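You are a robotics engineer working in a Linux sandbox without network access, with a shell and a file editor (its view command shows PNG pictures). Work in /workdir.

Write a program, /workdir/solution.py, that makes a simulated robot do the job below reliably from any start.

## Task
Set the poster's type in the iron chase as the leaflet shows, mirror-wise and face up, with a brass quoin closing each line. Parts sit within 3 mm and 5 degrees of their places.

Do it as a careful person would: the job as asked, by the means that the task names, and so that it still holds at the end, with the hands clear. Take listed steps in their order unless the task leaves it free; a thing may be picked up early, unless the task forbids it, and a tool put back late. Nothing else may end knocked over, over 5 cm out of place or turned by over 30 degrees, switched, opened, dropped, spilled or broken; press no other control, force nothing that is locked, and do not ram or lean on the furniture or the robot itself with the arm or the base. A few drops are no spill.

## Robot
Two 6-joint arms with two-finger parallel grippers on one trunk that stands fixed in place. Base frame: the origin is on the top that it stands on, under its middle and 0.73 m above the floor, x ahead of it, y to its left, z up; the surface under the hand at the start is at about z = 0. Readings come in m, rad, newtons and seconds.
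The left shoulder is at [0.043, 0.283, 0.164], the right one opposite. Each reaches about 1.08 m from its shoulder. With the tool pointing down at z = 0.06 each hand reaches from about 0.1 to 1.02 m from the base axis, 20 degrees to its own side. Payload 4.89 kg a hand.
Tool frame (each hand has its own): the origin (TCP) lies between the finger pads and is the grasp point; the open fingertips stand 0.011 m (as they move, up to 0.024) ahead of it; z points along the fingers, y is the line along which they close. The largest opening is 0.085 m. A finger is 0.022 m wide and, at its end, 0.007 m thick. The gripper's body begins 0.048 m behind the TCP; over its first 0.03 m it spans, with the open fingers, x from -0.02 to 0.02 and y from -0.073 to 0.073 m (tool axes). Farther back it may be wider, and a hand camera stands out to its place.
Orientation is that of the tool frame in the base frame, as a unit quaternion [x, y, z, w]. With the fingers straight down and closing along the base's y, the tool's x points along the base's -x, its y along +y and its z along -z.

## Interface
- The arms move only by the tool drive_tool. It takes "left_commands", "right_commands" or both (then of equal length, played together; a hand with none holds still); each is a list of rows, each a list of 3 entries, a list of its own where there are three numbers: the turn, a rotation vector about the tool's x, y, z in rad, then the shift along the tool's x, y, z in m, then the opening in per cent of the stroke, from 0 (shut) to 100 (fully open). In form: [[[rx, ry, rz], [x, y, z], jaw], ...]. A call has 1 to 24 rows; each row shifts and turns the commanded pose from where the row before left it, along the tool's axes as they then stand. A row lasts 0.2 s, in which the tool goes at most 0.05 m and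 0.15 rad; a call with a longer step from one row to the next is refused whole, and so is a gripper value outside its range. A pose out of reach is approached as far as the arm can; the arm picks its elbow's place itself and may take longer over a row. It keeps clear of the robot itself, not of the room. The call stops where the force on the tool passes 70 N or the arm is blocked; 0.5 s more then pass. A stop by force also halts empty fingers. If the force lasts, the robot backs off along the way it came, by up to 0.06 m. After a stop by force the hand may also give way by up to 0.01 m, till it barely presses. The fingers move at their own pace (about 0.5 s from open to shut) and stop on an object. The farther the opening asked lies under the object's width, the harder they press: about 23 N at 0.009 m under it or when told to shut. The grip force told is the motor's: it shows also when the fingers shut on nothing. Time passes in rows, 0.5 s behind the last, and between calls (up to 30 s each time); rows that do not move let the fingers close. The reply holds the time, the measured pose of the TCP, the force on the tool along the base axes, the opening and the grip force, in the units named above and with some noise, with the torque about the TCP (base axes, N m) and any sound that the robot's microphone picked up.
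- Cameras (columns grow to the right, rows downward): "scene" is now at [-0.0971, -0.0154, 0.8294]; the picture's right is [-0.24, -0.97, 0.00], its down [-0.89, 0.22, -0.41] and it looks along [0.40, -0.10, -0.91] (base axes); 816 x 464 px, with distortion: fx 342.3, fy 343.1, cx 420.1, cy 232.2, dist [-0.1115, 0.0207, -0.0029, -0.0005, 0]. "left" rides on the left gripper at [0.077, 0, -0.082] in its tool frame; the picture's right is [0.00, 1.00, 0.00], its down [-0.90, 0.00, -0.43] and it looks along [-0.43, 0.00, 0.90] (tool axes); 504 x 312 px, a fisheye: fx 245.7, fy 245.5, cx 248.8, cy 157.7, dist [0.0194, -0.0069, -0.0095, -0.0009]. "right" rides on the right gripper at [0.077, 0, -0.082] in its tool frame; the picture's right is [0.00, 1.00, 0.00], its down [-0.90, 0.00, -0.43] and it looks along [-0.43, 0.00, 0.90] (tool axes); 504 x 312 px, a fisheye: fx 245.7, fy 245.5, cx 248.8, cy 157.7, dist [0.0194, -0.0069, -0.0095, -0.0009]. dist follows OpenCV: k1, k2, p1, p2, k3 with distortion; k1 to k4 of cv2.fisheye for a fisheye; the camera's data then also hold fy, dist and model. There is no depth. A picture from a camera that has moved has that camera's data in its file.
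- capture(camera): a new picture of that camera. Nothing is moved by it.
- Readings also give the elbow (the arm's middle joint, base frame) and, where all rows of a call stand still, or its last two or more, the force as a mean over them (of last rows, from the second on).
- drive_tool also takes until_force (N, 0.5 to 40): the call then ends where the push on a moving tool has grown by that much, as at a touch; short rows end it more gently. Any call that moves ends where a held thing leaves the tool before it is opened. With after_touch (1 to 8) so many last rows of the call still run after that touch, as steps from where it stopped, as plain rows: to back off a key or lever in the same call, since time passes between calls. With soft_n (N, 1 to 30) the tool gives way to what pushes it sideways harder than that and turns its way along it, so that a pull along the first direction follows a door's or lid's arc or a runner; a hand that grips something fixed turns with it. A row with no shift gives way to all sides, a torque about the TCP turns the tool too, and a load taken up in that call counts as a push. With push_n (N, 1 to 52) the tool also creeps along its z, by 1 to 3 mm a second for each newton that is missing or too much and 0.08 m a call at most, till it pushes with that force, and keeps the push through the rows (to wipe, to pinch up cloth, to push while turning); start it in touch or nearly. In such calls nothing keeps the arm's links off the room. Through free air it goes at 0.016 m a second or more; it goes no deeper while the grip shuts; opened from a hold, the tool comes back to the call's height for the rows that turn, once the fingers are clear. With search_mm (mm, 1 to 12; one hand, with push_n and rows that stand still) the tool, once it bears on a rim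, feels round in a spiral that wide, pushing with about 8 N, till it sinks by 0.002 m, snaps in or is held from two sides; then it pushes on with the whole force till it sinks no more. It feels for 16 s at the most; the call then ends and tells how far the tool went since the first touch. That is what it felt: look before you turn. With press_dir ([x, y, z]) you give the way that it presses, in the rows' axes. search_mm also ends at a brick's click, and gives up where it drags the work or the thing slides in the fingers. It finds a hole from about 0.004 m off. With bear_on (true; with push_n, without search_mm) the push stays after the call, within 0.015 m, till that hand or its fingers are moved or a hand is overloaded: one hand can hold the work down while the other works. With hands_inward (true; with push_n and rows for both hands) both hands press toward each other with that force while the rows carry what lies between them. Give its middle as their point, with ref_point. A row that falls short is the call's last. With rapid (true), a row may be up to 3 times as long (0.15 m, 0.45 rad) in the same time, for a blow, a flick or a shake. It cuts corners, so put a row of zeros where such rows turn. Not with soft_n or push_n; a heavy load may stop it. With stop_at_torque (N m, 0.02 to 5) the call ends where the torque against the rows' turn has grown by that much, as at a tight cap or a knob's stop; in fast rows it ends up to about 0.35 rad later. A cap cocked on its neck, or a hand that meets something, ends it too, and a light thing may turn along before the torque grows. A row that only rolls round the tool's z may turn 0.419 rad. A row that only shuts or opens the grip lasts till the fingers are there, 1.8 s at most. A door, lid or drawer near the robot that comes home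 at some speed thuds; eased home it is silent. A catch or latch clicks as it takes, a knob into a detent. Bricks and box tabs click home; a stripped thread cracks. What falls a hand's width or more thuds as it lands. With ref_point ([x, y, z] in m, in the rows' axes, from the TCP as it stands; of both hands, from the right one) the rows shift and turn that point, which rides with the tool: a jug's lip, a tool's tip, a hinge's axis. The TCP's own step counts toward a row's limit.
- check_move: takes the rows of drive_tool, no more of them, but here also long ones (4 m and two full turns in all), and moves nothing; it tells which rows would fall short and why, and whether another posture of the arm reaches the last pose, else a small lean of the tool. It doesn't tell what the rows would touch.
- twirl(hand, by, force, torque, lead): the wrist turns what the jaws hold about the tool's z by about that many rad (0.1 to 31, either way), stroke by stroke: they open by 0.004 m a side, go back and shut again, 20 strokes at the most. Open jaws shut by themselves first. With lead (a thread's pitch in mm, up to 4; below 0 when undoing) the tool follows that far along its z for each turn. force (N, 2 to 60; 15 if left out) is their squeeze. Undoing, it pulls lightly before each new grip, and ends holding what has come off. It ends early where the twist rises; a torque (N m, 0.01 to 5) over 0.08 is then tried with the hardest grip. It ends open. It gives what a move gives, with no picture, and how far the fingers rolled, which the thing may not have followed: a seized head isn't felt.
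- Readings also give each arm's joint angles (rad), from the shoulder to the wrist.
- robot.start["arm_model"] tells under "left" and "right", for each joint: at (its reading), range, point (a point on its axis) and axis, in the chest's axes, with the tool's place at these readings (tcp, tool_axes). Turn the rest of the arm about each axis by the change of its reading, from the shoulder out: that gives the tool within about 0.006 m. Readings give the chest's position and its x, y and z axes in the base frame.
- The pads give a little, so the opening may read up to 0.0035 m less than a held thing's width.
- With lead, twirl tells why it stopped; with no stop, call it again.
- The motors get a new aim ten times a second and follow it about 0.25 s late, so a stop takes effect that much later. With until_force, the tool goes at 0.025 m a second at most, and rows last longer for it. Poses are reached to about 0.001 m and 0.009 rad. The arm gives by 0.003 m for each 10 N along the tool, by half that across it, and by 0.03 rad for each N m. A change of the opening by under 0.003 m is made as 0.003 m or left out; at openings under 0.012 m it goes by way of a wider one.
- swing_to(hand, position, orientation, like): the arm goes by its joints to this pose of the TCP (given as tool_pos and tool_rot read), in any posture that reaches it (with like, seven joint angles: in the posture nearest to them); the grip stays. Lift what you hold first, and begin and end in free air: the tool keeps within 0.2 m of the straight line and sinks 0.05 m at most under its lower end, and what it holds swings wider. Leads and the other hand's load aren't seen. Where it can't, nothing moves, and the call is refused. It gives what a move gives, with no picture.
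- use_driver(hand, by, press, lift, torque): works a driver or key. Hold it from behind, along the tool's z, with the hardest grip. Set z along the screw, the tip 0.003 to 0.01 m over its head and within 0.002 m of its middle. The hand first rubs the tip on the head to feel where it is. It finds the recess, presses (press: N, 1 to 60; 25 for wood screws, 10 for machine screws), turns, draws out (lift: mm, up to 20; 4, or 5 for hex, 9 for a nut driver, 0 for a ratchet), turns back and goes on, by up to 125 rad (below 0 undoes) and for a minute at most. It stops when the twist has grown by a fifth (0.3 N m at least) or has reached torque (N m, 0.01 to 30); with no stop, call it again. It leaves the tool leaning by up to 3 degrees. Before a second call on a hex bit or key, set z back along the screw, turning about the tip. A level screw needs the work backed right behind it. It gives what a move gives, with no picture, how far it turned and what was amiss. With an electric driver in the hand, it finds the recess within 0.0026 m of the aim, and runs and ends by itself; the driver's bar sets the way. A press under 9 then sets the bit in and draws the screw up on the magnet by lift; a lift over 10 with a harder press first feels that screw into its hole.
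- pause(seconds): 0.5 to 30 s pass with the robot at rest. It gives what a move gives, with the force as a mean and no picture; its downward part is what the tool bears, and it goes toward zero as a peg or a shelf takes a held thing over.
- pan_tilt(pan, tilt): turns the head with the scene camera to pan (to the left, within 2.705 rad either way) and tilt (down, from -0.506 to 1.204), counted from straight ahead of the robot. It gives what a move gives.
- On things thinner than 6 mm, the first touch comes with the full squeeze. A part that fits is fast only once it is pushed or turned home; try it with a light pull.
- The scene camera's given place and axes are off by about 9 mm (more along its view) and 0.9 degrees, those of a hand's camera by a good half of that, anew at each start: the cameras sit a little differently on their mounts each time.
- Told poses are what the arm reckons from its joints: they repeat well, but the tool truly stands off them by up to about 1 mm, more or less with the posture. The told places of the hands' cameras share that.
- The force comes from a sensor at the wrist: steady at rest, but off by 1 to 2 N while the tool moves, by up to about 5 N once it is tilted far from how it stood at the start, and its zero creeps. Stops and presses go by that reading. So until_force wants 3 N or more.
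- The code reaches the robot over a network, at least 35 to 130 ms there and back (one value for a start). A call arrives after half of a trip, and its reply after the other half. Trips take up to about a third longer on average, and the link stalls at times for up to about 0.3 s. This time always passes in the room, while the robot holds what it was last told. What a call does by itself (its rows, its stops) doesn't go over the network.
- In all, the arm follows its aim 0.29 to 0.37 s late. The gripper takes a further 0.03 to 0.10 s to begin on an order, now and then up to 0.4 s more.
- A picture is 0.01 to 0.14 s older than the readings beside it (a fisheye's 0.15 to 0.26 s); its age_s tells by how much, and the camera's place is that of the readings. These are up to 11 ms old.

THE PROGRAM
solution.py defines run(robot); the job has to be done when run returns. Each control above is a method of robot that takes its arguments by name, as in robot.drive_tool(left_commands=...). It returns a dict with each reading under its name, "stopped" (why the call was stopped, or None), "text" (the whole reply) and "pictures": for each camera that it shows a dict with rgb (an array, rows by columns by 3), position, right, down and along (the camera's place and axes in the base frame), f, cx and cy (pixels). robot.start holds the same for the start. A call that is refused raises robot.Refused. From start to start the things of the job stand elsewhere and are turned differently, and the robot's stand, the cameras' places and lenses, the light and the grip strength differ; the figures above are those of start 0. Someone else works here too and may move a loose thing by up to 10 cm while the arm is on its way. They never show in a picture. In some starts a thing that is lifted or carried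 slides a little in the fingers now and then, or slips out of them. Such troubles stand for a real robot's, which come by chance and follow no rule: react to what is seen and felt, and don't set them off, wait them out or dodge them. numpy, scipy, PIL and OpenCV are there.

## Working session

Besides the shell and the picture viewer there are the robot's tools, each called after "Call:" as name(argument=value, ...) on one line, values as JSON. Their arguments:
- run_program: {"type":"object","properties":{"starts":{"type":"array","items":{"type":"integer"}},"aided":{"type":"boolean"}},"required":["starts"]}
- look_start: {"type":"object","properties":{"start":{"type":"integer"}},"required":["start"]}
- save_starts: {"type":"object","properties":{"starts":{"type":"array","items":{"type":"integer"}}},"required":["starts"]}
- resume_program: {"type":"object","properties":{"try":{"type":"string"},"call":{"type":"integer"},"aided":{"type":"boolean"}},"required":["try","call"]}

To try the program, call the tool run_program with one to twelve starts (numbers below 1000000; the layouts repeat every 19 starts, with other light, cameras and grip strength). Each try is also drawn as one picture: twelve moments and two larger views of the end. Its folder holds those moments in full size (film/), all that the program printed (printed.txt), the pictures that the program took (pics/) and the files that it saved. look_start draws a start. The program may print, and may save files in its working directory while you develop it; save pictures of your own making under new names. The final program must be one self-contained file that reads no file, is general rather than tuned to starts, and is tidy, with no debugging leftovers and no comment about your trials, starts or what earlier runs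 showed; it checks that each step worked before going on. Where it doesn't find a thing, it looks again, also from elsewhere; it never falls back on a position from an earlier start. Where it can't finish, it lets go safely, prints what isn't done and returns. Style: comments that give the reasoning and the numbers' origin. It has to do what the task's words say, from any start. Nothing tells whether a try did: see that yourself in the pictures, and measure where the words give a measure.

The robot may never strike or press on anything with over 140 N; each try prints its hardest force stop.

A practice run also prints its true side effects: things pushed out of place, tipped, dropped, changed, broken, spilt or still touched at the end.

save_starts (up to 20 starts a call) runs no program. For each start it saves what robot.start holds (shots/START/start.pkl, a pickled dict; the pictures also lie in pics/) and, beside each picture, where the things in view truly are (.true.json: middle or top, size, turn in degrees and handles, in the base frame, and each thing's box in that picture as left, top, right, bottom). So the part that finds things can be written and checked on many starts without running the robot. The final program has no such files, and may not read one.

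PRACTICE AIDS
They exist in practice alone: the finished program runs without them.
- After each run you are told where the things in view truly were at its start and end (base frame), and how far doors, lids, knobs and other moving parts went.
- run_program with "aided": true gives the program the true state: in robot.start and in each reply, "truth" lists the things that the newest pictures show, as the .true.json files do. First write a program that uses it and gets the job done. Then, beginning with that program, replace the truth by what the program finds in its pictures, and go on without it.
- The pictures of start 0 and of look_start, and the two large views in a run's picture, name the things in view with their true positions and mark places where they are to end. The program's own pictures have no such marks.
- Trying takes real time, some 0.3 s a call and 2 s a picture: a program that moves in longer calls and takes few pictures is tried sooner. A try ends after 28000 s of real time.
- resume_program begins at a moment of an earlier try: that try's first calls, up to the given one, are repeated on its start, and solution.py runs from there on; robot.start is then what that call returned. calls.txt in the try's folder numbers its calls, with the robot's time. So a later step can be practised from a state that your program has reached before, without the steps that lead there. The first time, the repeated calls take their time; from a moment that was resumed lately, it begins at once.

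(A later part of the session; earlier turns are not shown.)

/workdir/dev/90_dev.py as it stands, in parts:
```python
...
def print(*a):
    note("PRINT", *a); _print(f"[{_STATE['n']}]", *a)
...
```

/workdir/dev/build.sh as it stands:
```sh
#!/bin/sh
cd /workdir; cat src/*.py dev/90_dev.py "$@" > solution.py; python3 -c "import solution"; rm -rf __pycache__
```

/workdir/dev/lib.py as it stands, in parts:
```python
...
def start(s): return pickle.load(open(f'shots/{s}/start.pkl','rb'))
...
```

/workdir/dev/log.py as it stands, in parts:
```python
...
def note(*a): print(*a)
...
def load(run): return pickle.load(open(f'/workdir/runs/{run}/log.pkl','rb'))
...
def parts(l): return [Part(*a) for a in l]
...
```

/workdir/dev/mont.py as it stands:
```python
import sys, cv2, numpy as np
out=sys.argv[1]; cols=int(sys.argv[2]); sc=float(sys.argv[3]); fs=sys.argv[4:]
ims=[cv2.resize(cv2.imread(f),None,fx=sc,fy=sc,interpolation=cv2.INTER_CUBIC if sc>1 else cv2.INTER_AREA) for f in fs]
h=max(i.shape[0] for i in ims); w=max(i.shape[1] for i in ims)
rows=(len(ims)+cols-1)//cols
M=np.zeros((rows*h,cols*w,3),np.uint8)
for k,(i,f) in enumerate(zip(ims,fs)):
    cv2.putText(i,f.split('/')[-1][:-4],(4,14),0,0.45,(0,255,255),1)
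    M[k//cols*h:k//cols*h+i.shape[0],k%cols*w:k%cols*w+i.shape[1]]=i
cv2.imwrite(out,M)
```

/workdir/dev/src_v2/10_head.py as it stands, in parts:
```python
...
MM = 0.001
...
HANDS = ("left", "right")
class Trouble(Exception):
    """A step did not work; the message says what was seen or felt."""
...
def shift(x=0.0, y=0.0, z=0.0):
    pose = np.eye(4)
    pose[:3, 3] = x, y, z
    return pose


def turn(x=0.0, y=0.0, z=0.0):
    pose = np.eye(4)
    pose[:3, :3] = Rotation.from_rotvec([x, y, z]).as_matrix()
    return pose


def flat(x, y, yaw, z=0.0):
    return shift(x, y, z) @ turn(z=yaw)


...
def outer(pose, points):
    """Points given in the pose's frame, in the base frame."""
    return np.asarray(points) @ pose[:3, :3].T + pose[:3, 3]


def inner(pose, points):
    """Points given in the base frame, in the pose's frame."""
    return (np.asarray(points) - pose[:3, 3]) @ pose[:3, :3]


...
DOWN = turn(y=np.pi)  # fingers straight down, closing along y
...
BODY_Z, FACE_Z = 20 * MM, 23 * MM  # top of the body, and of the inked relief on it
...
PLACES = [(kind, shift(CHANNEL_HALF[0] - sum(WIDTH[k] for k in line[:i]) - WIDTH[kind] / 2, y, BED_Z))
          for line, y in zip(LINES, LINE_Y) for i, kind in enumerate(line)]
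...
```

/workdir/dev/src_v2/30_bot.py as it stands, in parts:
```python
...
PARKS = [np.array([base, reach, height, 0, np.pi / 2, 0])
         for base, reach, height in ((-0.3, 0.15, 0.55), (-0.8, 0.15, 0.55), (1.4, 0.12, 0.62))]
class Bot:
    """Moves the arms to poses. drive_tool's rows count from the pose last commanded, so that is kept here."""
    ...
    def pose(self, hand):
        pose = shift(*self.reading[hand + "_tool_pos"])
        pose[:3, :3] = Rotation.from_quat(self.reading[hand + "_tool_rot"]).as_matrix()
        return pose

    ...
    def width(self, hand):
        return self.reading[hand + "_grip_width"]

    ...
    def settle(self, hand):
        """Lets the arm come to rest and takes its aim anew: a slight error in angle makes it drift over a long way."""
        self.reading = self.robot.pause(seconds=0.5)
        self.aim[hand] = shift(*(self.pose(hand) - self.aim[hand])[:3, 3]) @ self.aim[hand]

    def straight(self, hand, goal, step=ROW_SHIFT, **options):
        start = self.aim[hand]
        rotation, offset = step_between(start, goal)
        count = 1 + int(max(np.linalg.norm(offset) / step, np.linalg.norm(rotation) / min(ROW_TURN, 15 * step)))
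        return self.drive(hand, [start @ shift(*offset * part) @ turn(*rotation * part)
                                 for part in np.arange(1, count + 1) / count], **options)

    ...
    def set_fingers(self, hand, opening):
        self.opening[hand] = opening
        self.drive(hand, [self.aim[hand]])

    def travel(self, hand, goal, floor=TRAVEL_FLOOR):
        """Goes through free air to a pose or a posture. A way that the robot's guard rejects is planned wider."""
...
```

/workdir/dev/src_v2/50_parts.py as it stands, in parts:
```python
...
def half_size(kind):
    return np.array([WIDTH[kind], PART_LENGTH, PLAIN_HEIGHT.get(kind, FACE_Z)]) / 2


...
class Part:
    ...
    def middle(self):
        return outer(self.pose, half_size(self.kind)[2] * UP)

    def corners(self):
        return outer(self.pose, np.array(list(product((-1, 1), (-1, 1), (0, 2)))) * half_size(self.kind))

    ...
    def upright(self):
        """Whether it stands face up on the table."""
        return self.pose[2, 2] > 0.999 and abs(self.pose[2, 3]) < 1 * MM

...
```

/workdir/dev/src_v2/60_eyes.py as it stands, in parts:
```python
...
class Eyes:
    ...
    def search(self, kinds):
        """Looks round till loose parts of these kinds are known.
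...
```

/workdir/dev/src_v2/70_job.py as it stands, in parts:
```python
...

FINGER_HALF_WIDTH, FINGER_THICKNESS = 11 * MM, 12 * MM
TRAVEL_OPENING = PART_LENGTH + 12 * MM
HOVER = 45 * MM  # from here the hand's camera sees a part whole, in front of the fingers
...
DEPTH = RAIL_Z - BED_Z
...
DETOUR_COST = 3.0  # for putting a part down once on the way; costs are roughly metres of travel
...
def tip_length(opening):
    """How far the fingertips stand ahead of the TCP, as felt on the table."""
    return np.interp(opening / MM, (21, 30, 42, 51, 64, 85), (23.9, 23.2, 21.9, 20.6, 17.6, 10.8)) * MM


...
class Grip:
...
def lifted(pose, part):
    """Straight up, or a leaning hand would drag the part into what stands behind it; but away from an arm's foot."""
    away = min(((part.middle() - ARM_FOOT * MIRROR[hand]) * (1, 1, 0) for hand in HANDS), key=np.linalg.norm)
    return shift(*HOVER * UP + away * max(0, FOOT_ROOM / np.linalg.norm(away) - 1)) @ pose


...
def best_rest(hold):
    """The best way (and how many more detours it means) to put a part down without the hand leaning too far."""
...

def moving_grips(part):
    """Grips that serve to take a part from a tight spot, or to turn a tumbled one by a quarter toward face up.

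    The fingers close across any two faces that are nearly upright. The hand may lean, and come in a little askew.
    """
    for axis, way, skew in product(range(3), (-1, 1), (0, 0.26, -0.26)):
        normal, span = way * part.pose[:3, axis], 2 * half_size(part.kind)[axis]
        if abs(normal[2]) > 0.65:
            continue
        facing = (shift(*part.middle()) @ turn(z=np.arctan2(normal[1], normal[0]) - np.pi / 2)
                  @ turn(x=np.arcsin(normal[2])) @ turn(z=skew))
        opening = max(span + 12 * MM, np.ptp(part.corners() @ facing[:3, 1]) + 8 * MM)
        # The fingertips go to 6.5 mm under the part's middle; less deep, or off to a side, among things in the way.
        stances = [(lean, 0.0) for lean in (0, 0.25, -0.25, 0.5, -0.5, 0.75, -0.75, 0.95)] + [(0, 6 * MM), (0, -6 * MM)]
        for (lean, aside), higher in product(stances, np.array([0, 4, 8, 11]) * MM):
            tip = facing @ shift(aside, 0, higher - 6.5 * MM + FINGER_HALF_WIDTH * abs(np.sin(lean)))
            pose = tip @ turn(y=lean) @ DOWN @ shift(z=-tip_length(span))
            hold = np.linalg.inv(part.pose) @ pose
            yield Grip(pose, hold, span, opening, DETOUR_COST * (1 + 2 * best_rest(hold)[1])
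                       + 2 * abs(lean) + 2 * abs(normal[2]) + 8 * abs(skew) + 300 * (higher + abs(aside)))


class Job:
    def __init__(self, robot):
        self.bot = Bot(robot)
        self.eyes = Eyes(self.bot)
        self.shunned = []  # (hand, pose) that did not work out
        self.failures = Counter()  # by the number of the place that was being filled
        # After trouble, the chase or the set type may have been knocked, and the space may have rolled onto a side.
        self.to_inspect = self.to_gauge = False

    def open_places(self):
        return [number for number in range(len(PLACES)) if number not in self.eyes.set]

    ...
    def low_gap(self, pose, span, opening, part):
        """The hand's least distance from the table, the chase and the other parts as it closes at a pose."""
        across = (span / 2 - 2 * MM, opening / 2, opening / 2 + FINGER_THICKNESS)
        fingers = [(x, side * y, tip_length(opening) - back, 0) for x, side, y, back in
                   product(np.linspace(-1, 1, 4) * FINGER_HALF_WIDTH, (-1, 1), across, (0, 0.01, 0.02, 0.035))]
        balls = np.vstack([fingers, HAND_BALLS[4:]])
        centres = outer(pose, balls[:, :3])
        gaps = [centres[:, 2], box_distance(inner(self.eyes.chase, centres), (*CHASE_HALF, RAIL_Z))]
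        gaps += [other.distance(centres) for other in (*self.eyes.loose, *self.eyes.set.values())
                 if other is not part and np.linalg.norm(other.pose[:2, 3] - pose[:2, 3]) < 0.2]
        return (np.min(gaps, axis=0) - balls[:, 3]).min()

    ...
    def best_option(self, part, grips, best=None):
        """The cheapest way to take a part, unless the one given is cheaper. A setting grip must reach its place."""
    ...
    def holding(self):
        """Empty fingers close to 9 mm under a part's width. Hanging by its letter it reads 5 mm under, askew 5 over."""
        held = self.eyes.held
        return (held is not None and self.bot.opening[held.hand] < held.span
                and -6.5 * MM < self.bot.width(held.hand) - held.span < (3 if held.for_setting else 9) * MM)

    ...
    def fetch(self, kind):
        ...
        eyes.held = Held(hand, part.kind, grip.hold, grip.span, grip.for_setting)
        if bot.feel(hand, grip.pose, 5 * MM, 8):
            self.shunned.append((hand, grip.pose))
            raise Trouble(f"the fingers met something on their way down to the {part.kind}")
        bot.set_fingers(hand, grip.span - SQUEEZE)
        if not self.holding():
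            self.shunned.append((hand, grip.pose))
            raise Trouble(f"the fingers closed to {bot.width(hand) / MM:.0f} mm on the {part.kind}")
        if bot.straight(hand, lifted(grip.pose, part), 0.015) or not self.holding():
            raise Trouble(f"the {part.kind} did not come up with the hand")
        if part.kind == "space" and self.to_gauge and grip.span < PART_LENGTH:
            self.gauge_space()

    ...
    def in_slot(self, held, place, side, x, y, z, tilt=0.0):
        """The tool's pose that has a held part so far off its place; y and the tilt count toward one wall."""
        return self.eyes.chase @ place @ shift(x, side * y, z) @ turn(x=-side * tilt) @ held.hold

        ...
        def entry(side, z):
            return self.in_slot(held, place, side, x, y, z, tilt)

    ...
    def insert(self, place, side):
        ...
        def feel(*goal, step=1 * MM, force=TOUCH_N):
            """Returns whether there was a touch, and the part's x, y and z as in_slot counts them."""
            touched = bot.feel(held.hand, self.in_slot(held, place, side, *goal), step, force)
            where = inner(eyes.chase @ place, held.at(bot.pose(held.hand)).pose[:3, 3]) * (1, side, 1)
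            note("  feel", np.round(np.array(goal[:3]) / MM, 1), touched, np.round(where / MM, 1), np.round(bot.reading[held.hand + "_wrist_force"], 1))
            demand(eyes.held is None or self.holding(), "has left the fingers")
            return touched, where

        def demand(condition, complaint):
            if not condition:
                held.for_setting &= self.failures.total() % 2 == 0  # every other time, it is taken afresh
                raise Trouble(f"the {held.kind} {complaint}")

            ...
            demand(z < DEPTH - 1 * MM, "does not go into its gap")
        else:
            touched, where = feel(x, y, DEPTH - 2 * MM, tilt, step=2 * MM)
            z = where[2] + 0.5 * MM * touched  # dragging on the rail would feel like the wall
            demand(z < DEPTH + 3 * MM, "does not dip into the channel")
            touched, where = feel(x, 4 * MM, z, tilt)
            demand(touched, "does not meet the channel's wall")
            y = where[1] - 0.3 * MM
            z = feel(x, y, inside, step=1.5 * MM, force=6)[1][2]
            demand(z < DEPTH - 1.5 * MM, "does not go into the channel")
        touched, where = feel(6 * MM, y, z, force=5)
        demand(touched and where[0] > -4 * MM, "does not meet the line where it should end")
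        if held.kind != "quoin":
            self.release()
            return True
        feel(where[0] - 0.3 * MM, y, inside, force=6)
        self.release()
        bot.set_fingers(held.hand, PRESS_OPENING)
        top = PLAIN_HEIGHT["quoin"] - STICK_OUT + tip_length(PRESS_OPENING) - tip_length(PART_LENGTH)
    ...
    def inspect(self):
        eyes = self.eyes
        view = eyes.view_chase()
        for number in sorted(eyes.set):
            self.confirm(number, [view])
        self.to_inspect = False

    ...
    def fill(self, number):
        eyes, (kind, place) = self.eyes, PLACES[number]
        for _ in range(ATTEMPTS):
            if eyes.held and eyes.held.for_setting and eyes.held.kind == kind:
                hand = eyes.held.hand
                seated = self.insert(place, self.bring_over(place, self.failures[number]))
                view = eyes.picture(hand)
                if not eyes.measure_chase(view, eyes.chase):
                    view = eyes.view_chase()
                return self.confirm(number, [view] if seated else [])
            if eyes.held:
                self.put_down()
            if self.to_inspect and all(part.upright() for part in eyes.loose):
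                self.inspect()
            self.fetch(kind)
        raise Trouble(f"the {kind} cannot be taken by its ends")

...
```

Call:
resume_program(try="runs/028_start211", call=371, aided=true)

```text
start 211: the program ran to its end; ended at 545 s after 1 calls; force stops 0; side effects: none; picture: runs/036_start211/film.png
truly, at the start (base frame, m): iron chase middle [0.27, 0.047, 0.009], turned 167.0 degrees; letter r type block middle [0.471, -0.123, 0.012], turned 159.0 degrees; letter o type block middle [0.508, -0.369, 0.012], turned 27.0 degrees; letter d type block middle [0.362, -0.102, 0.012], turned 7.0 degrees; letter a type block middle [0.209, -0.321, 0.012], turned 26.0 degrees; blank space block middle [0.431, 0.247, 0.01], turned 126.0 degrees; letter d type block middle [0.342, -0.275, 0.012], turned -32.0 degrees; letter e type block middle [0.473, -0.021, 0.012], turned -179.0 degrees; brass quoin middle [0.331, 0.251, 0.01], turned -126.0 degrees; letter l type block middle [0.551, 0.274, 0.012], turned -94.0 degrees; letter e type block middle [0.464, 0.157, 0.012], turned 111.0 degrees; letter i type block middle [0.14, 0.235, 0.012], turned 44.0 degrees; letter t type block middle [0.479, -0.229, 0.012], turned -96.0 degrees; letter u type block middle [0.441, 0.324, 0.012], turned 92.0 degrees; letter r type block middle [0.203, 0.309, 0.012], turned -178.0 degrees; letter a type block middle [0.447, 0.079, 0.012], turned 8.0 degrees
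truly, at the end (base frame, m): iron chase middle [0.27, 0.047, 0.009], turned 167.0 degrees; letter r type block middle [0.177, 0.034, 0.02], turned 167.0 degrees; letter o type block middle [0.204, 0.029, 0.02], turned -13.0 degrees; letter d type block middle [0.23, 0.022, 0.02], turned 167.0 degrees; letter a type block middle [0.209, -0.321, 0.012], turned 26.0 degrees; blank space block middle [0.281, 0.011, 0.018], turned 167.0 degrees; letter d type block middle [0.304, 0.006, 0.02], turned 167.0 degrees; letter e type block middle [0.329, 0.0, 0.02], turned 167.0 degrees; brass quoin middle [0.331, 0.251, 0.01], turned -126.0 degrees; letter l type block middle [0.191, 0.098, 0.02], turned 166.0 degrees; letter e type block middle [0.216, 0.085, 0.026], turned 165.0 degrees; letter i type block middle [0.14, 0.235, 0.012], turned 44.0 degrees; letter t type block middle [0.479, -0.229, 0.012], turned -96.0 degrees; letter u type block middle [0.441, 0.324, 0.012], turned 92.0 degrees; letter r type block middle [0.203, 0.309, 0.012], turned -178.0 degrees; letter a type block middle [0.257, 0.016, 0.02], turned 167.0 degrees
t: 545.3
left_tool_pos: [0.2213, 0.0929, 0.0776]
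left_tool_rot: [0.273, 0.946, -0.128, -0.117]
left_wrist_force: [-1.0, 0.4, -1.7]
left_ft_torque: [-0.09, -0.07, 0.02]
left_grip_width: 0.0312
left_finger_force: 0.0
left joints allow a turn about the tool's z of: [2.967, -3.142]
stopped in row 3 (left hand): the held thing left the tool; the commanded pose is now the measured one
{'name': 'letter e type block', 'centre': [0.329, 0.0, 0.02], 'size': [0.024, 0.042, 0.023], 'yaw': 167.0, 'tilt': 0, 'foot_top_z': [0.008, 0.031]}
{'name': 'letter l type block', 'centre': [0.191, 0.098, 0.02], 'size': [0.025, 0.042, 0.023], 'yaw': 166.0, 'tilt': 0, 'foot_top_z': [0.008, 0.031]}
{'name': 'letter e type block', 'centre': [0.216, 0.085, 0.026], 'size': [0.024, 0.042, 0.023], 'yaw': 165.0, 'tilt': 19, 'foot_top_z': [0.008, 0.043]}
```

```bash
cd /workdir && cp dev/final_v2.py solution.py; ls runs | tail -4; python3 dev/mont.py /tmp/m.png 3 1 $(for d in $(ls runs | tail -3); do ls runs/$d/pics/*left.png | tail -1; done)
```

```text
033_start211
034_start211
035_start211
036_start211
```

View /tmp/m.png

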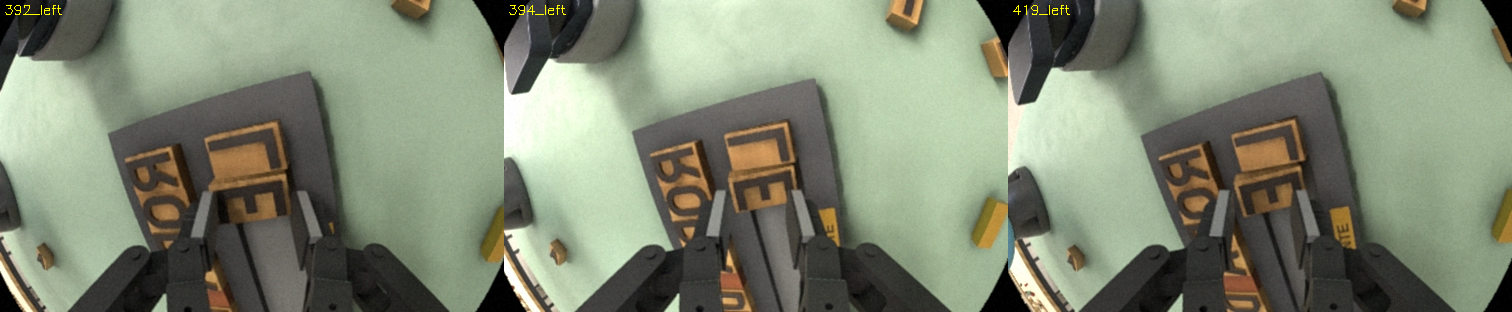

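```bash
cd /workdir && python3 - <<'E'
import re
p='src/70_job.py'; s=open(p).read()
def sub(a,b):
    global s
    assert s.count(a)==1,(a,s.count(a)); s=s.replace(a,b)

sub("""FINGER_HALF_WIDTH, FINGER_THICKNESS = 11 * MM, 12 * MM
""","""FINGER_HALF_WIDTH = 11 * MM
FINGER_PROFILE = np.array([(0, 7), (10, 8), (20, 10), (35, 12)]) * MM  # distance from the tip, and thickness there
""")
sub("""        across = (span / 2 - 2 * MM, opening / 2, opening / 2 + FINGER_THICKNESS)
        fingers = [(x, side * y, tip_length(opening) - back, 0) for x, side, y, back in
                   product(np.linspace(-1, 1, 4) * FINGER_HALF_WIDTH, (-1, 1), across, (0, 0.01, 0.02, 0.035))]
""","""        fingers = [(x, side * y, tip_length(opening) - back, 0) for x, side, (back, thickness) in
                   product(np.linspace(-1, 1, 4) * FINGER_HALF_WIDTH, (-1, 1), FINGER_PROFILE)
                   for y in (span / 2 - 2 * MM, opening / 2, opening / 2 + thickness)]
""")
sub("""    The fingers close across any two faces that are nearly upright. The hand may lean, and come in a little askew.
    \"\"\"
    for axis, way, skew in product(range(3), (-1, 1), (0, 0.26, -0.26)):
        normal, span = way * part.pose[:3, axis], 2 * half_size(part.kind)[axis]
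        if abs(normal[2]) > 0.65:
            continue
        facing = (shift(*part.middle()) @ turn(z=np.arctan2(normal[1], normal[0]) - np.pi / 2)
                  @ turn(x=np.arcsin(normal[2])) @ turn(z=skew))
""","""    The fingers close across any two faces that are nearly upright. The hand may lean, and come in a little askew.
    It tilts with a tilted part, or stays level, which reaches deeper on one that lies with an end on a rail.
    \"\"\"
    for axis, way, skew, level in product(range(3), (-1, 1), (0, 0.26, -0.26), (False, True)):
        normal, span = way * part.pose[:3, axis], 2 * half_size(part.kind)[axis]
        if abs(normal[2]) > 0.65 or level and not 0.1 < abs(normal[2]) < 0.45:
            continue
        facing = (shift(*part.middle()) @ turn(z=np.arctan2(normal[1], normal[0]) - np.pi / 2)
                  @ turn(x=0 if level else np.arcsin(normal[2])) @ turn(z=skew))
""")
sub("""            yield Grip(pose, hold, span, opening, DETOUR_COST * (1 + 2 * best_rest(hold)[1])
""","""            yield Grip(pose, hold, span, opening, DETOUR_COST * (1 + 2 * best_rest(hold)[1]) + 0.7 * level
""")
sub("""            z = feel(x, y, inside, step=1.5 * MM, force=6)[1][2]
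            demand(z < DEPTH - 1.5 * MM, "does not go into the channel")
""","""            z = inside  # if the touch was not the wall's, the high end now comes down on the rail
            demand(not feel(x, y, z, step=1.5 * MM, force=6)[0], "does not go into the channel")
""")
sub("""        if bot.straight(hand, lifted(grip.pose, part), 0.015) or not self.holding():
""","""        if bot.straight(hand, lifted(grip.pose, part), 0.015) or not self.holding():
            self.shunned += [] if grip.for_setting else [(hand, grip.pose)]
""")
sub("""            if self.to_inspect and all(part.upright() for part in eyes.loose):
                self.inspect()
""","""            if self.to_inspect:  # a stray part on the chase would spoil the inspection, so it is taken off first
                eyes.search([PLACES[other][0] for other in self.open_places()])
                if all(part.upright() for part in eyes.loose):
                    self.inspect()
""")
open(p,'w').write(s)
E
grep -n FINGER_THICK src/*.py
python3 - <<'E'
import cv2
im=cv2.imread('/workdir/start0/pics/000_left.png'); print(im.shape)
a=cv2.imread('/workdir/runs/028_start211/pics/306_left.png')
cv2.imwrite('/tmp/f.png',cv2.resize(a[170:312,100:400],None,fx=4,fy=4,interpolation=cv2.INTER_CUBIC))
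E
cat > dev/95_preset.py <<'E'

# ----- development only: resumes with the first parts already set -----
_gb = Eyes.get_bearings
def _gb2(self):
    _gb(self)
    self.set = {n: Part(PLACES[n][0], self.chase @ PLACES[n][1], 1.0) for n in range(_NSET)}
    _search = self.search
    def once(kinds):
        self.search = _search
        _search([k for k, _ in PLACES[_NSET:]])
    self.search = once
Eyes.get_bearings = _gb2
_NSET = 9
E
sh dev/build.sh dev/95_preset.py
```

```text
(312, 504, 3)
```

View /tmp/f.png

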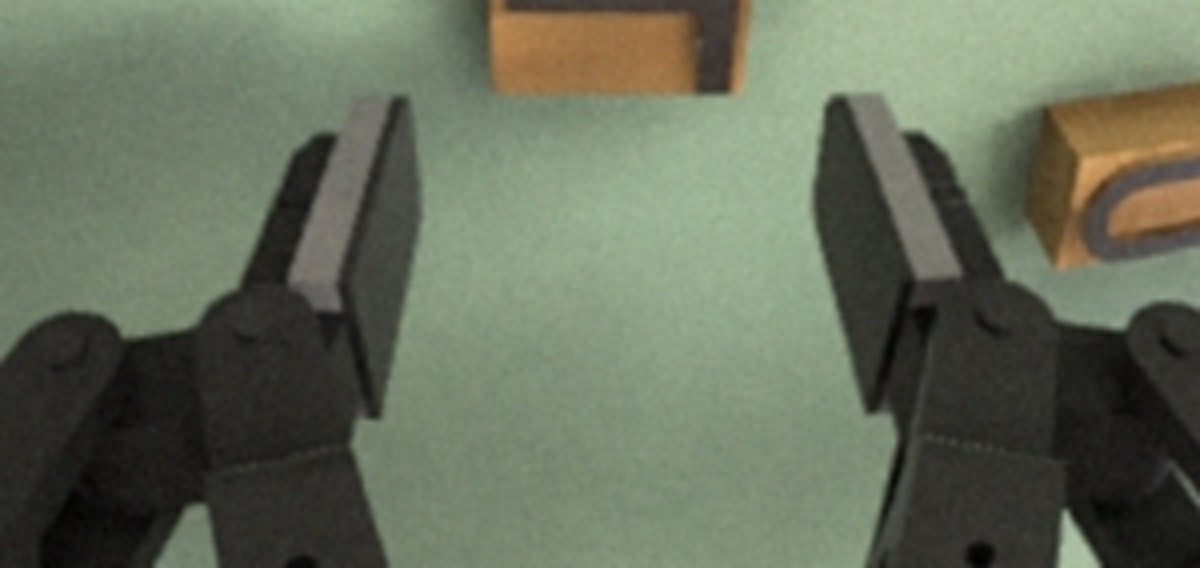

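Call:
resume_program(try="runs/028_start211", call=373, aided=true)

```text
start 211: the program ran to its end; ended at 984 s after 302 calls; force stops 0; side effects: none; picture: runs/037_start211/film.png
truly, at the start (base frame, m): iron chase middle [0.27, 0.047, 0.009], turned 167.0 degrees; letter r type block middle [0.471, -0.123, 0.012], turned 159.0 degrees; letter o type block middle [0.508, -0.369, 0.012], turned 27.0 degrees; letter d type block middle [0.362, -0.102, 0.012], turned 7.0 degrees; letter a type block middle [0.209, -0.321, 0.012], turned 26.0 degrees; blank space block middle [0.431, 0.247, 0.01], turned 126.0 degrees; letter d type block middle [0.342, -0.275, 0.012], turned -32.0 degrees; letter e type block middle [0.473, -0.021, 0.012], turned -179.0 degrees; brass quoin middle [0.331, 0.251, 0.01], turned -126.0 degrees; letter l type block middle [0.551, 0.274, 0.012], turned -94.0 degrees; letter e type block middle [0.464, 0.157, 0.012], turned 111.0 degrees; letter i type block middle [0.14, 0.235, 0.012], turned 44.0 degrees; letter t type block middle [0.479, -0.229, 0.012], turned -96.0 degrees; letter u type block middle [0.441, 0.324, 0.012], turned 92.0 degrees; letter r type block middle [0.203, 0.309, 0.012], turned -178.0 degrees; letter a type block middle [0.447, 0.079, 0.012], turned 8.0 degrees
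truly, at the end (base frame, m): iron chase middle [0.27, 0.047, 0.009], turned 167.0 degrees; letter r type block middle [0.177, 0.034, 0.02], turned 167.0 degrees; letter o type block middle [0.204, 0.028, 0.02], turned -13.0 degrees; letter d type block middle [0.23, 0.022, 0.02], turned 167.0 degrees; letter a type block middle [0.34, 0.064, 0.02], turned 167.0 degrees; blank space block middle [0.281, 0.011, 0.018], turned 167.0 degrees; letter d type block middle [0.304, 0.006, 0.02], turned 167.0 degrees; letter e type block middle [0.329, 0.0, 0.02], turned 167.0 degrees; brass quoin middle [0.365, 0.058, 0.018], turned 166.0 degrees; letter l type block middle [0.19, 0.098, 0.02], turned 167.0 degrees; letter e type block middle [0.214, 0.092, 0.02], turned 167.0 degrees; letter i type block middle [0.235, 0.088, 0.02], turned -13.0 degrees; letter t type block middle [0.257, 0.083, 0.02], turned 167.0 degrees; letter u type block middle [0.285, 0.077, 0.02], turned 167.0 degrees; letter r type block middle [0.313, 0.07, 0.02], turned 167.0 degrees; letter a type block middle [0.258, 0.016, 0.02], turned 167.0 degrees
[302] Both lines are set and closed.
pictures 46 calls 302 robot s 984.5 real s 323
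```

```bash
cd /workdir && grep -v "seen (" runs/037_start211/notes.txt | cut -c1-210 | head -60
```

```text
[28 578s 24r] calibrated left [-4.5 -0.3 -5.9  1.   7.6  3.5] (269.2 46.4 167.2) 0.23 5
[52 611s 46r] calibrated right [  0.6   2.7   0.  -10.4  -4.9  -3.2] (269.8 45.8 167.5) 0.16 5
[57 615s 54r] search (E R A) 0.249 0 0 2
[61 623s 57r] search (E R) 0.169 0 0 2
[65 628s 62r] search (E) 0.038 0.194 0 2
[79 648s 76r] examined [0.218 0.078 0.   ] E (215.1 80.9 165.6) [216.  85.  25.] [-0.01  0.34  0.94] 0.94 TRUE e [-0.   0.1  1.2] yaw -1 tilt 19
[79 648s 76r] ===== E
[79 648s 77r] option E (215.1 80.9 165.6) left 7 False 5.58 -1
[85 661s 85r] clearing (437.5 -37.5 180) [0. 0. 1.] -0.94
[93 672s 94r] option E (437.5 -37.5 180) left 0.8 True 0 -1
[97 675s 96r] option E (438.6 -37.7 -179.8) left 0.5 True 0 -1
[107 687s 105r] chase (1 -1.2 -0.2) 1
[107 687s 105r] in hand [-0.  -0.   2.4] 0.88 TRUE e [0.5 0.2 0.7] yaw -0 tilt 8
[108 690s 107r]   feel [-4.5 -2.5 15. ] False [-4.7 -2.4 14.5] [-0.3  0.6 -0.3]
[109 691s 108r]   feel [-4.5 -2.5  8. ] False [-4.9 -2.4  7.8] [-0.4  0.8  0.2]
[110 693s 109r]   feel [-4.5  4.   7.8] True [-4.5 -0.5  8. ] [-1.   0.  -0.3]
[111 695s 111r]   feel [-4.5 -0.8  4.5] False [-4.9 -0.4  4. ] [-0.2  0.9 -0.3]
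[112 697s 113r]   feel [ 6.  -0.8  4.5] True [-0.9 -0.6  4.1] [ 1.3  1.  -1.2]
[116 701s 116r] chase (-0.1 -0 0) 0.98
[116 701s 116r] in place E 1 [-0.3 -0.   0. ] 0.1 0.95 TRUE e [-0.3  0.9  0.5] yaw -0 tilt 0
[116 701s 116r] ===== I
[116 701s 116r] option I (140.5 234.7 44.2) right 2.7 True 0 -1
[122 712s 129r] option I (67.2 295.7 42.7) right 8.2 False 6.58 -0.73
[128 730s 139r] clearing (437.5 -37.5 -45) [0. 0. 1.] -0.73
[136 743s 149r] option I (437.5 -37.5 -45) right 1.1 True 0 -1
[140 748s 153r] option I (435.8 -38.7 120.3) right 0.4 True 0 -1
[150 760s 160r] chase (-0.4 1.3 0.1) 0.81
[150 760s 161r] in hand [0.  0.  0.1] 0.93 TRUE i [ 0.8 -0.7 -0.3] yaw 180 tilt 8
[151 763s 162r]   feel [-4.5 -2.5 15. ] False [-4.6 -2.1 15.4] [-0.5  0.2  0. ]
[152 764s 163r]   feel [-4.5 -2.5  8. ] False [-4.8 -2.3  8.5] [-0.9 -0.4 -0.2]
[153 766s 165r]   feel [-4.5  4.   8.5] True [-4.4  0.7  8.7] [-1.1 -0.7 -0.1]
[154 768s 167r]   feel [-4.5  0.4  4.5] False [-4.9  0.7  4.6] [-0.8 -0.3 -1.1]
[155 770s 168r]   feel [6.  0.4 4.5] True [-0.3  0.5  4.9] [ 1.6 -0.1 -0.5]
[159 774s 171r] chase (-0.2 -0 0) 0.93
[159 774s 171r] in place I 1 [-1.1  0.7  0. ] 0.3 0.96 TRUE i [-0.3 -0.2  0.5] yaw 180 tilt 0
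[159 774s 171r] ===== T
[159 774s 171r] option T (479.5 -230.1 -95.6) right 1.6 True 0 -1
[163 779s 174r] option T (477.9 -230 -95.2) right 1 True 0 -1
[175 800s 189r] chase (-0.1 -1 -0) 0.89
[175 800s 189r] in hand [-0.  -0.   0.8] 0.86 TRUE t [ 0.8 -0.7  0.1] yaw -0 tilt 8
[176 803s 191r]   feel [-4.5 -2.5 15. ] False [-4.6 -2.9 14.7] [-0.5  0.1  0. ]
[177 804s 192r]   feel [-4.5 -2.5  8. ] False [-4.1 -3.2  7.7] [-0.4  0.   0.7]
[178 806s 194r]   feel [-4.5  4.   7.7] True [-4.6 -0.5  7.7] [-1.1 -1.4  0.2]
[179 808s 195r]   feel [-4.5 -0.8  4.5] False [-4.6 -0.5  5. ] [-0.1  0.1 -0.4]
[180 810s 197r]   feel [ 6.  -0.8  4.5] True [ 0.  -0.4  4.8] [ 1.6 -0.5 -0.3]
[184 814s 200r] chase (0.3 0.1 0) 0.95
[184 814s 200r] in place T 1 [-1.  0. -0.] 0.3 0.94 TRUE t [ 0.2 -0.2  0.5] yaw -0 tilt 0
[184 814s 200r] ===== U
[184 814s 200r] option U (440 322.3 92.7) right 1 True 0 -1
[188 819s 204r] option U (442 323.2 93.4) right 0.6 True 0 -1
[198 832s 213r] chase (-0.3 0.1 0) 0.9
[198 832s 213r] in hand [ 0.  -0.   0.9] 0.86 TRUE u [-0.3 -0.2  0.4] yaw 1 tilt 7
[199 835s 215r]   feel [-4.5 -2.5 15. ] False [-4.1 -3.  15. ] [-0.1 -0.5  0.3]
[200 836s 216r]   feel [-4.5 -2.5  8. ] False [-4.1 -3.2  7.8] [-0.4  0.1 -0.2]
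[201 838s 217r]   feel [-4.5  4.   7.8] True [-4.1 -0.4  7.8] [-0.6 -0.6 -0.2]
[202 840s 219r]   feel [-4.5 -0.7  4.5] False [-4.  -0.9  5.4] [-0.4  1.2 -0.3]
[203 843s 222r]   feel [ 6.  -0.7  4.5] True [ 0.6 -0.6  5.1] [ 1.6 -0.2 -0.3]
[207 846s 225r] chase (0.2 0.2 -0.1) 0.95
[207 846s 225r] in place U 1 [-1.8  0.3  0. ] 0.9 0.94 TRUE u [-1.5 -0.1  0.5] yaw 1 tilt 0
[207 846s 225r] ===== R
```

```bash
cd /workdir && cat > dev/96_finger.py <<'E'

def _run(robot):
    bot = Bot(robot); hand = "left"; chase = flat(0.27, 0.047, np.radians(167))
    for h in HANDS:
        bot.opening[h] = 0.054
        bot.straight(h, shift(z=0.06) @ bot.aim[h]); bot.travel(h, PARKS[0])
    at = lambda y, z: chase @ shift(0.05, y, z + tip_length(0.054)) @ turn(z=np.pi) @ DOWN
    y0 = -(0.0758 + 0.027 + 0.018)
    bot.travel(hand, at(y0, 0.06)); bot.settle(hand)
    for z in (16.5, 15, 13, 11, 8, 5, 2):
        bot.straight(hand, at(y0, z * MM), 0.01); bot.settle(hand)
        t = bot.feel(hand, at(y0 + 0.016, z * MM), 1 * MM, 3.5)
        p = inner(chase, bot.pose(hand)[:3, 3])
        print("overlap", round(18 - (p[2] - tip_length(0.054)) / MM, 1), t, "thickness", round((-p[1] - 0.0758 - bot.width(hand) / 2) / MM, 1))
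        bot.straight(hand, at(y0, z * MM), 0.01)
    bot.straight(hand, at(y0, 0.06), 0.01)
E
sh dev/build.sh dev/96_finger.py
```

```text
(no output)
```

Call:
resume_program(try="runs/028_start211", call=1, aided=true)

```text
start 211: the program ran to its end; ended at 57 s after 38 calls; force stops 0; side effects: none; picture: runs/038_start211/film.png
truly, at the start (base frame, m): iron chase middle [0.27, 0.047, 0.009], turned 167.0 degrees; letter r type block middle [0.471, -0.123, 0.012], turned 159.0 degrees; letter o type block middle [0.508, -0.369, 0.012], turned 27.0 degrees; letter d type block middle [0.362, -0.102, 0.012], turned 7.0 degrees; letter a type block middle [0.209, -0.321, 0.012], turned 26.0 degrees; blank space block middle [0.431, 0.247, 0.01], turned 126.0 degrees; letter d type block middle [0.342, -0.275, 0.012], turned -32.0 degrees; letter e type block middle [0.473, -0.021, 0.012], turned -179.0 degrees; brass quoin middle [0.331, 0.251, 0.01], turned -126.0 degrees; letter l type block middle [0.551, 0.274, 0.012], turned -94.0 degrees; letter e type block middle [0.464, 0.157, 0.012], turned 111.0 degrees; letter i type block middle [0.14, 0.235, 0.012], turned 44.0 degrees; letter t type block middle [0.479, -0.229, 0.012], turned -96.0 degrees; letter u type block middle [0.441, 0.324, 0.012], turned 92.0 degrees; letter r type block middle [0.203, 0.309, 0.012], turned -178.0 degrees; letter a type block middle [0.447, 0.079, 0.012], turned 8.0 degrees
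truly, at the end (base frame, m): iron chase middle [0.27, 0.047, 0.009], turned 167.0 degrees; letter r type block middle [0.471, -0.123, 0.012], turned 159.0 degrees; letter o type block middle [0.508, -0.369, 0.012], turned 27.0 degrees; letter d type block middle [0.362, -0.102, 0.012], turned 7.0 degrees; letter a type block middle [0.209, -0.321, 0.012], turned 26.0 degrees; blank space block middle [0.431, 0.247, 0.01], turned 126.0 degrees; letter d type block middle [0.342, -0.275, 0.012], turned -32.0 degrees; letter e type block middle [0.473, -0.021, 0.012], turned -179.0 degrees; brass quoin middle [0.331, 0.251, 0.01], turned -126.0 degrees; letter l type block middle [0.551, 0.274, 0.012], turned -94.0 degrees; letter e type block middle [0.464, 0.157, 0.012], turned 111.0 degrees; letter i type block middle [0.14, 0.235, 0.012], turned 44.0 degrees; letter t type block middle [0.479, -0.229, 0.012], turned -96.0 degrees; letter u type block middle [0.441, 0.324, 0.012], turned 92.0 degrees; letter r type block middle [0.203, 0.309, 0.012], turned -178.0 degrees; letter a type block middle [0.447, 0.079, 0.012], turned 8.0 degrees
[12] overlap 1.5 False thickness 1.5
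[16] overlap 3.4 True thickness 4.6
[20] overlap 5.0 True thickness 4.0
[24] overlap 6.9 True thickness 11.8
[28] overlap 9.9 True thickness 12.7
[32] overlap 12.9 True thickness 13.1
[36] overlap 16.1 True thickness 13.0
pictures 0 calls 38 robot s 56.8 real s 28
```

```bash
cd /workdir && python3 - <<'E'
p='src/70_job.py'; s=open(p).read()
def sub(a,b):
    global s
    assert s.count(a)==1,(a,s.count(a)); s=s.replace(a,b)
sub("""FINGER_HALF_WIDTH = 11 * MM
FINGER_PROFILE = np.array([(0, 7), (10, 8), (20, 10), (35, 12)]) * MM  # distance from the tip, and thickness there
""","""FINGER_HALF_WIDTH, FINGER_THICKNESS = 11 * MM, 12 * MM  # with the rib behind the pad
""")
sub("""        fingers = [(x, side * y, tip_length(opening) - back, 0) for x, side, (back, thickness) in
                   product(np.linspace(-1, 1, 4) * FINGER_HALF_WIDTH, (-1, 1), FINGER_PROFILE)
                   for y in (span / 2 - 2 * MM, opening / 2, opening / 2 + thickness)]
""","""        across = (span / 2 - 2 * MM, opening / 2, opening / 2 + FINGER_THICKNESS)
        fingers = [(x, side * y, tip_length(opening) - back, 0) for x, side, y, back in
                   product(np.linspace(-1, 1, 4) * FINGER_HALF_WIDTH, (-1, 1), across, (0, 0.01, 0.02, 0.035))]
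""")
a=s.index("def moving_grips(part):"); b=s.index("class Job:")
s=s[:a]+'''def facings(part):
    """Ways to close across two faces that are nearly upright, as (frame between the fingers, span, opening, cost)."""
    for axis, way in product(range(3), (-1, 1)):
        normal, span = way * part.pose[:3, axis], 2 * half_size(part.kind)[axis]
        level, slope = shift(*part.middle()) @ turn(z=np.arctan2(normal[1], normal[0]) - np.pi / 2), abs(normal[2])
        for skew in (0, 0.26, -0.26) if slope < 0.65 else ():
            facing = level @ turn(x=np.arcsin(normal[2])) @ turn(z=skew)
            opening = max(span + 12 * MM, np.ptp(part.corners() @ facing[:3, 1]) + 8 * MM)
            yield facing, span, opening, 2 * slope + 8 * abs(skew)
        # Level fingers reach deeper on a part that lies with one end on a rail. Aimed at its top, they need little
        # room beside that end, and only nudge it inward.
        if 0.1 < slope < 0.45:
            yield level @ shift(y=-normal[2] * FACE_Z / 2), span, span + 8 * MM, 2 * slope + 0.7


def moving_grips(part):
    """Grips that serve to take a part from a tight spot, or to turn a tumbled one by a quarter toward face up."""
    # The fingertips go to 6.5 mm under the part's middle; less deep, or off to a side, among things in the way.
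    stances = [(lean, 0.0) for lean in (0, 0.25, -0.25, 0.5, -0.5, 0.75, -0.75, 0.95)] + [(0, 6 * MM), (0, -6 * MM)]
    for (facing, span, opening, cost), (lean, aside), higher in product(facings(part), stances,
                                                                        np.array([0, 4, 8, 11]) * MM):
        tip = facing @ shift(aside, 0, higher - 6.5 * MM + FINGER_HALF_WIDTH * abs(np.sin(lean)))
        pose = tip @ turn(y=lean) @ DOWN @ shift(z=-tip_length(span))
        hold = np.linalg.inv(part.pose) @ pose
        yield Grip(pose, hold, span, opening, cost + DETOUR_COST * (1 + 2 * best_rest(hold)[1])
                   + 2 * abs(lean) + 300 * (higher + abs(aside)))


'''+s[b:]
open(p,'w').write(s)
E
cat > dev/97_over.py <<'E'

# ----- development only: parts are let go just over their place -----
_insert = Job.insert; _done = set()
def _insert2(self, place, side):
    bot, held = self.bot, self.eyes.held
    n = min(self.open_places())
    rng = np.random.default_rng(int(abs(sum(bot.robot.start["left_tool_pos"])) * 1e5) + n + _SEED)
    if n in _WHICH and n not in _done:
        _done.add(n)
        x, y, z = rng.uniform(-6, -1), rng.choice([-1, 1, 1]) * rng.uniform(2, 9), rng.choice([14, 14, 25, 40]) + 8 * (held.kind == "quoin")
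        y *= 1 if n >= 8 else -1
        bot.feel(held.hand, self.in_slot(held, place, 1, x * MM, y * MM, z * MM, 0), 5 * MM, 6)
        bot.set_fingers(held.hand, 0.056); bot.straight(held.hand, bot.aim[held.hand] @ shift(z=-0.03), 0.015)
        note("INJECTED over", held.kind, round(x, 1), round(y, 1), z)
        raise Trouble("let go on purpose")
    return _insert(self, place, side)
Job.insert = _insert2
_SEED, _WHICH = 0, (9, 10, 11, 12, 13, 14, 15)
_CAP = 2600; _MAXTRY = 24
E
cat > /tmp/off.py <<'E'
exec(open('/workdir/dev/log.py').read().split("if __name__")[0])
class R:
    def __init__(s,st): s.start=st
L=load('037_start211'); e=entry(L,79); job=Job(R(start(2))); E=job.eyes
E.chase=e['chase']; job.bot.leaflet=e['leaflet']; E.set=dict(enumerate(parts(e['set']))); job.bot.aim=e['tool']
E.loose=[p for p in parts(e['loose']) if p.match>.85]
for n in (9,14):
  E.set={k:Part(PLACES[k][0],E.chase@PLACES[k][1],1.) for k in range(n)}
  for sgn in (1,-1):
    for over in (1,3,5,7,9,12,15):
        # underside leans on the rail edge, 'over' mm of it beyond the edge
        t=np.arcsin(10/(42-over)); 
        pose=E.chase@PLACES[n][1]@shift(-.001,sgn*.0215,.010)@turn(x=sgn*t)@shift(y=sgn*(over*MM-.021))
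        p=Part(PLACES[n][0],pose); o=job.best_option(p,moving_grips(p))
        print(n,sgn,over,round(np.degrees(t)),np.round(inner(E.chase@PLACES[n][1],p.middle())/MM,1), o and (round(o.cost,1),round(o.grip.cost,1),o.grip.span,round(o.grip.opening,3),'tipz',round(outer(o.grip.pose,(0,0,tip_length(o.grip.span)))[2]/MM,1),np.round(o.grip.pose[2,:3],2)))
E
sh dev/build.sh dev/97_over.py; cat dev/lib.py | head -20; python3 /tmp/off.py
```

```text
import sys,json,glob,time,pickle
exec(''.join(open(f).read() for f in sorted(glob.glob('/workdir/src/*.py'))))
def kind_of(n): return 'space' if 'space' in n else 'quoin' if 'quoin' in n else n.split()[1].upper()
def things(s):
    out={}
    for f in glob.glob(f'shots/{s}/pics/*.true.json'):
        for t in json.load(open(f))['things']: out[(t['name'],tuple(t['centre']))]=t
    return list(out.values())
def truth(s):
    T=things(s); ch=[t for t in T if 'chase' in t['name']][0]; C=flat(*ch['centre'][:2],np.radians(ch['yaw']))
    return C,[(kind_of(t['name']),flat(*t['centre'][:2],np.radians(t['yaw']))) for t in T if t is not ch and ('block' in t['name'] or 'quoin' in t['name'])]
def start(s): return pickle.load(open(f'shots/{s}/start.pkl','rb'))
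def xyy(p): return np.round([p[0,3]*1e3,p[1,3]*1e3,np.degrees(yaw_of(p))],1)
9 1 1 14 [-1.  -0.7 16.3] (np.float64(7.0), np.float64(5.4), np.float64(0.042), np.float64(0.05), 'tipz', np.float64(21.8), array([-0.,  0., -1.]))
9 1 3 15 [-1.   1.2 16.5] (np.float64(7.3), np.float64(6.4), np.float64(0.042), np.float64(0.05), 'tipz', np.float64(27.3), array([-0.48,  0.  , -0.88]))
9 1 5 16 [-1.   3.  16.7] (np.float64(7.3), np.float64(6.4), np.float64(0.042), np.float64(0.05), 'tipz', np.float64(27.5), array([-0.48,  0.  , -0.88]))
9 1 7 17 [-1.   4.8 17. ] (np.float64(7.3), np.float64(6.5), np.float64(0.042), np.float64(0.05), 'tipz', np.float64(27.8), array([-0.48,  0.  , -0.88]))
9 1 9 18 [-1.   6.6 17.3] (np.float64(7.4), np.float64(6.0), np.float64(0.042), np.float64(0.05), 'tipz', np.float64(25.5), array([-0.25,  0.  , -0.97]))
9 1 12 19 [-1.   9.2 17.8] (np.float64(10.4), np.float64(8.9), np.float64(0.024), np.float64(0.043), 'tipz', np.float64(33.1), array([ 0.25,  0.  , -0.97]))
9 1 15 22 [-1.  11.7 18.5] (np.float64(10.2), np.float64(8.9), np.float64(0.024), np.float64(0.043), 'tipz', np.float64(33.7), array([ 0.25,  0.  , -0.97]))
9 -1 1 14 [-1.   0.7 16.3] (np.float64(7.3), np.float64(5.9), np.float64(0.042), np.float64(0.05), 'tipz', np.float64(24.5), array([-0.25,  0.  , -0.97]))
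9 -1 3 15 [-1.  -1.2 16.5] (np.float64(7.2), np.float64(5.4), np.float64(0.042), np.float64(0.05), 'tipz', np.float64(22.0), array([-0.,  0., -1.]))
9 -1 5 16 [-1.  -3.  16.7] (np.float64(7.2), np.float64(5.4), np.float64(0.042), np.float64(0.05), 'tipz', np.float64(22.2), array([-0.,  0., -1.]))
9 -1 7 17 [-1.  -4.8 17. ] (np.float64(7.2), np.float64(5.5), np.float64(0.042), np.float64(0.05), 'tipz', np.float64(22.5), array([-0.,  0., -1.]))
9 -1 9 18 [-1.  -6.6 17.3] (np.float64(7.1), np.float64(5.5), np.float64(0.042), np.float64(0.05), 'tipz', np.float64(22.8), array([-0.,  0., -1.]))
9 -1 12 19 [-1.  -9.2 17.8] (np.float64(6.3), np.float64(4.9), np.float64(0.042), np.float64(0.05), 'tipz', np.float64(22.1), array([-0.25,  0.  , -0.97]))
9 -1 15 22 [ -1.  -11.7  18.5] (np.float64(6.0), np.float64(4.4), np.float64(0.042), np.float64(0.05), 'tipz', np.float64(20.0), array([-0.,  0., -1.]))
14 1 1 14 [-1.  -0.7 16.3] (np.float64(6.3), np.float64(5.4), np.float64(0.042), np.float64(0.05), 'tipz', np.float64(21.8), array([-0.,  0., -1.]))
14 1 3 15 [-1.   1.2 16.5] (np.float64(6.3), np.float64(5.4), np.float64(0.042), np.float64(0.05), 'tipz', np.float64(22.0), array([-0.,  0., -1.]))
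14 1 5 16 [-1.   3.  16.7] (np.float64(6.3), np.float64(5.4), np.float64(0.042), np.float64(0.05), 'tipz', np.float64(22.2), array([-0.,  0., -1.]))
14 1 7 17 [-1.   4.8 17. ] (np.float64(6.4), np.float64(5.5), np.float64(0.042), np.float64(0.05), 'tipz', np.float64(22.5), array([-0.,  0., -1.]))
14 1 9 18 [-1.   6.6 17.3] (np.float64(6.6), np.float64(5.5), np.float64(0.042), np.float64(0.05), 'tipz', np.float64(22.8), array([-0.,  0., -1.]))
14 1 12 19 [-1.   9.2 17.8] (np.float64(10.3), np.float64(8.9), np.float64(0.029), np.float64(0.048), 'tipz', np.float64(33.1), array([ 0.25,  0.  , -0.97]))
14 1 15 22 [-1.  11.7 18.5] (np.float64(8.6), np.float64(6.8), np.float64(0.029), np.float64(0.041), 'tipz', np.float64(33.7), array([ 0.25,  0.  , -0.97]))
14 -1 1 14 [-1.   0.7 16.3] (np.float64(6.6), np.float64(5.4), np.float64(0.042), np.float64(0.05), 'tipz', np.float64(21.8), array([-0.,  0., -1.]))
14 -1 3 15 [-1.  -1.2 16.5] (np.float64(6.3), np.float64(5.4), np.float64(0.042), np.float64(0.05), 'tipz', np.float64(22.0), array([-0.,  0., -1.]))
14 -1 5 16 [-1.  -3.  16.7] (np.float64(6.3), np.float64(5.4), np.float64(0.042), np.float64(0.05), 'tipz', np.float64(22.2), array([-0.,  0., -1.]))
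14 -1 7 17 [-1.  -4.8 17. ] (np.float64(6.4), np.float64(5.5), np.float64(0.042), np.float64(0.05), 'tipz', np.float64(22.5), array([-0.,  0., -1.]))
14 -1 9 18 [-1.  -6.6 17.3] (np.float64(6.4), np.float64(5.5), np.float64(0.042), np.float64(0.05), 'tipz', np.float64(22.8), array([-0.,  0., -1.]))
14 -1 12 19 [-1.  -9.2 17.8] (np.float64(5.8), np.float64(4.4), np.float64(0.042), np.float64(0.05), 'tipz', np.float64(19.3), array([-0.,  0., -1.]))
14 -1 15 22 [ -1.  -11.7  18.5] (np.float64(5.7), np.float64(4.4), np.float64(0.042), np.float64(0.05), 'tipz', np.float64(20.0), array([-0.,  0., -1.]))
```

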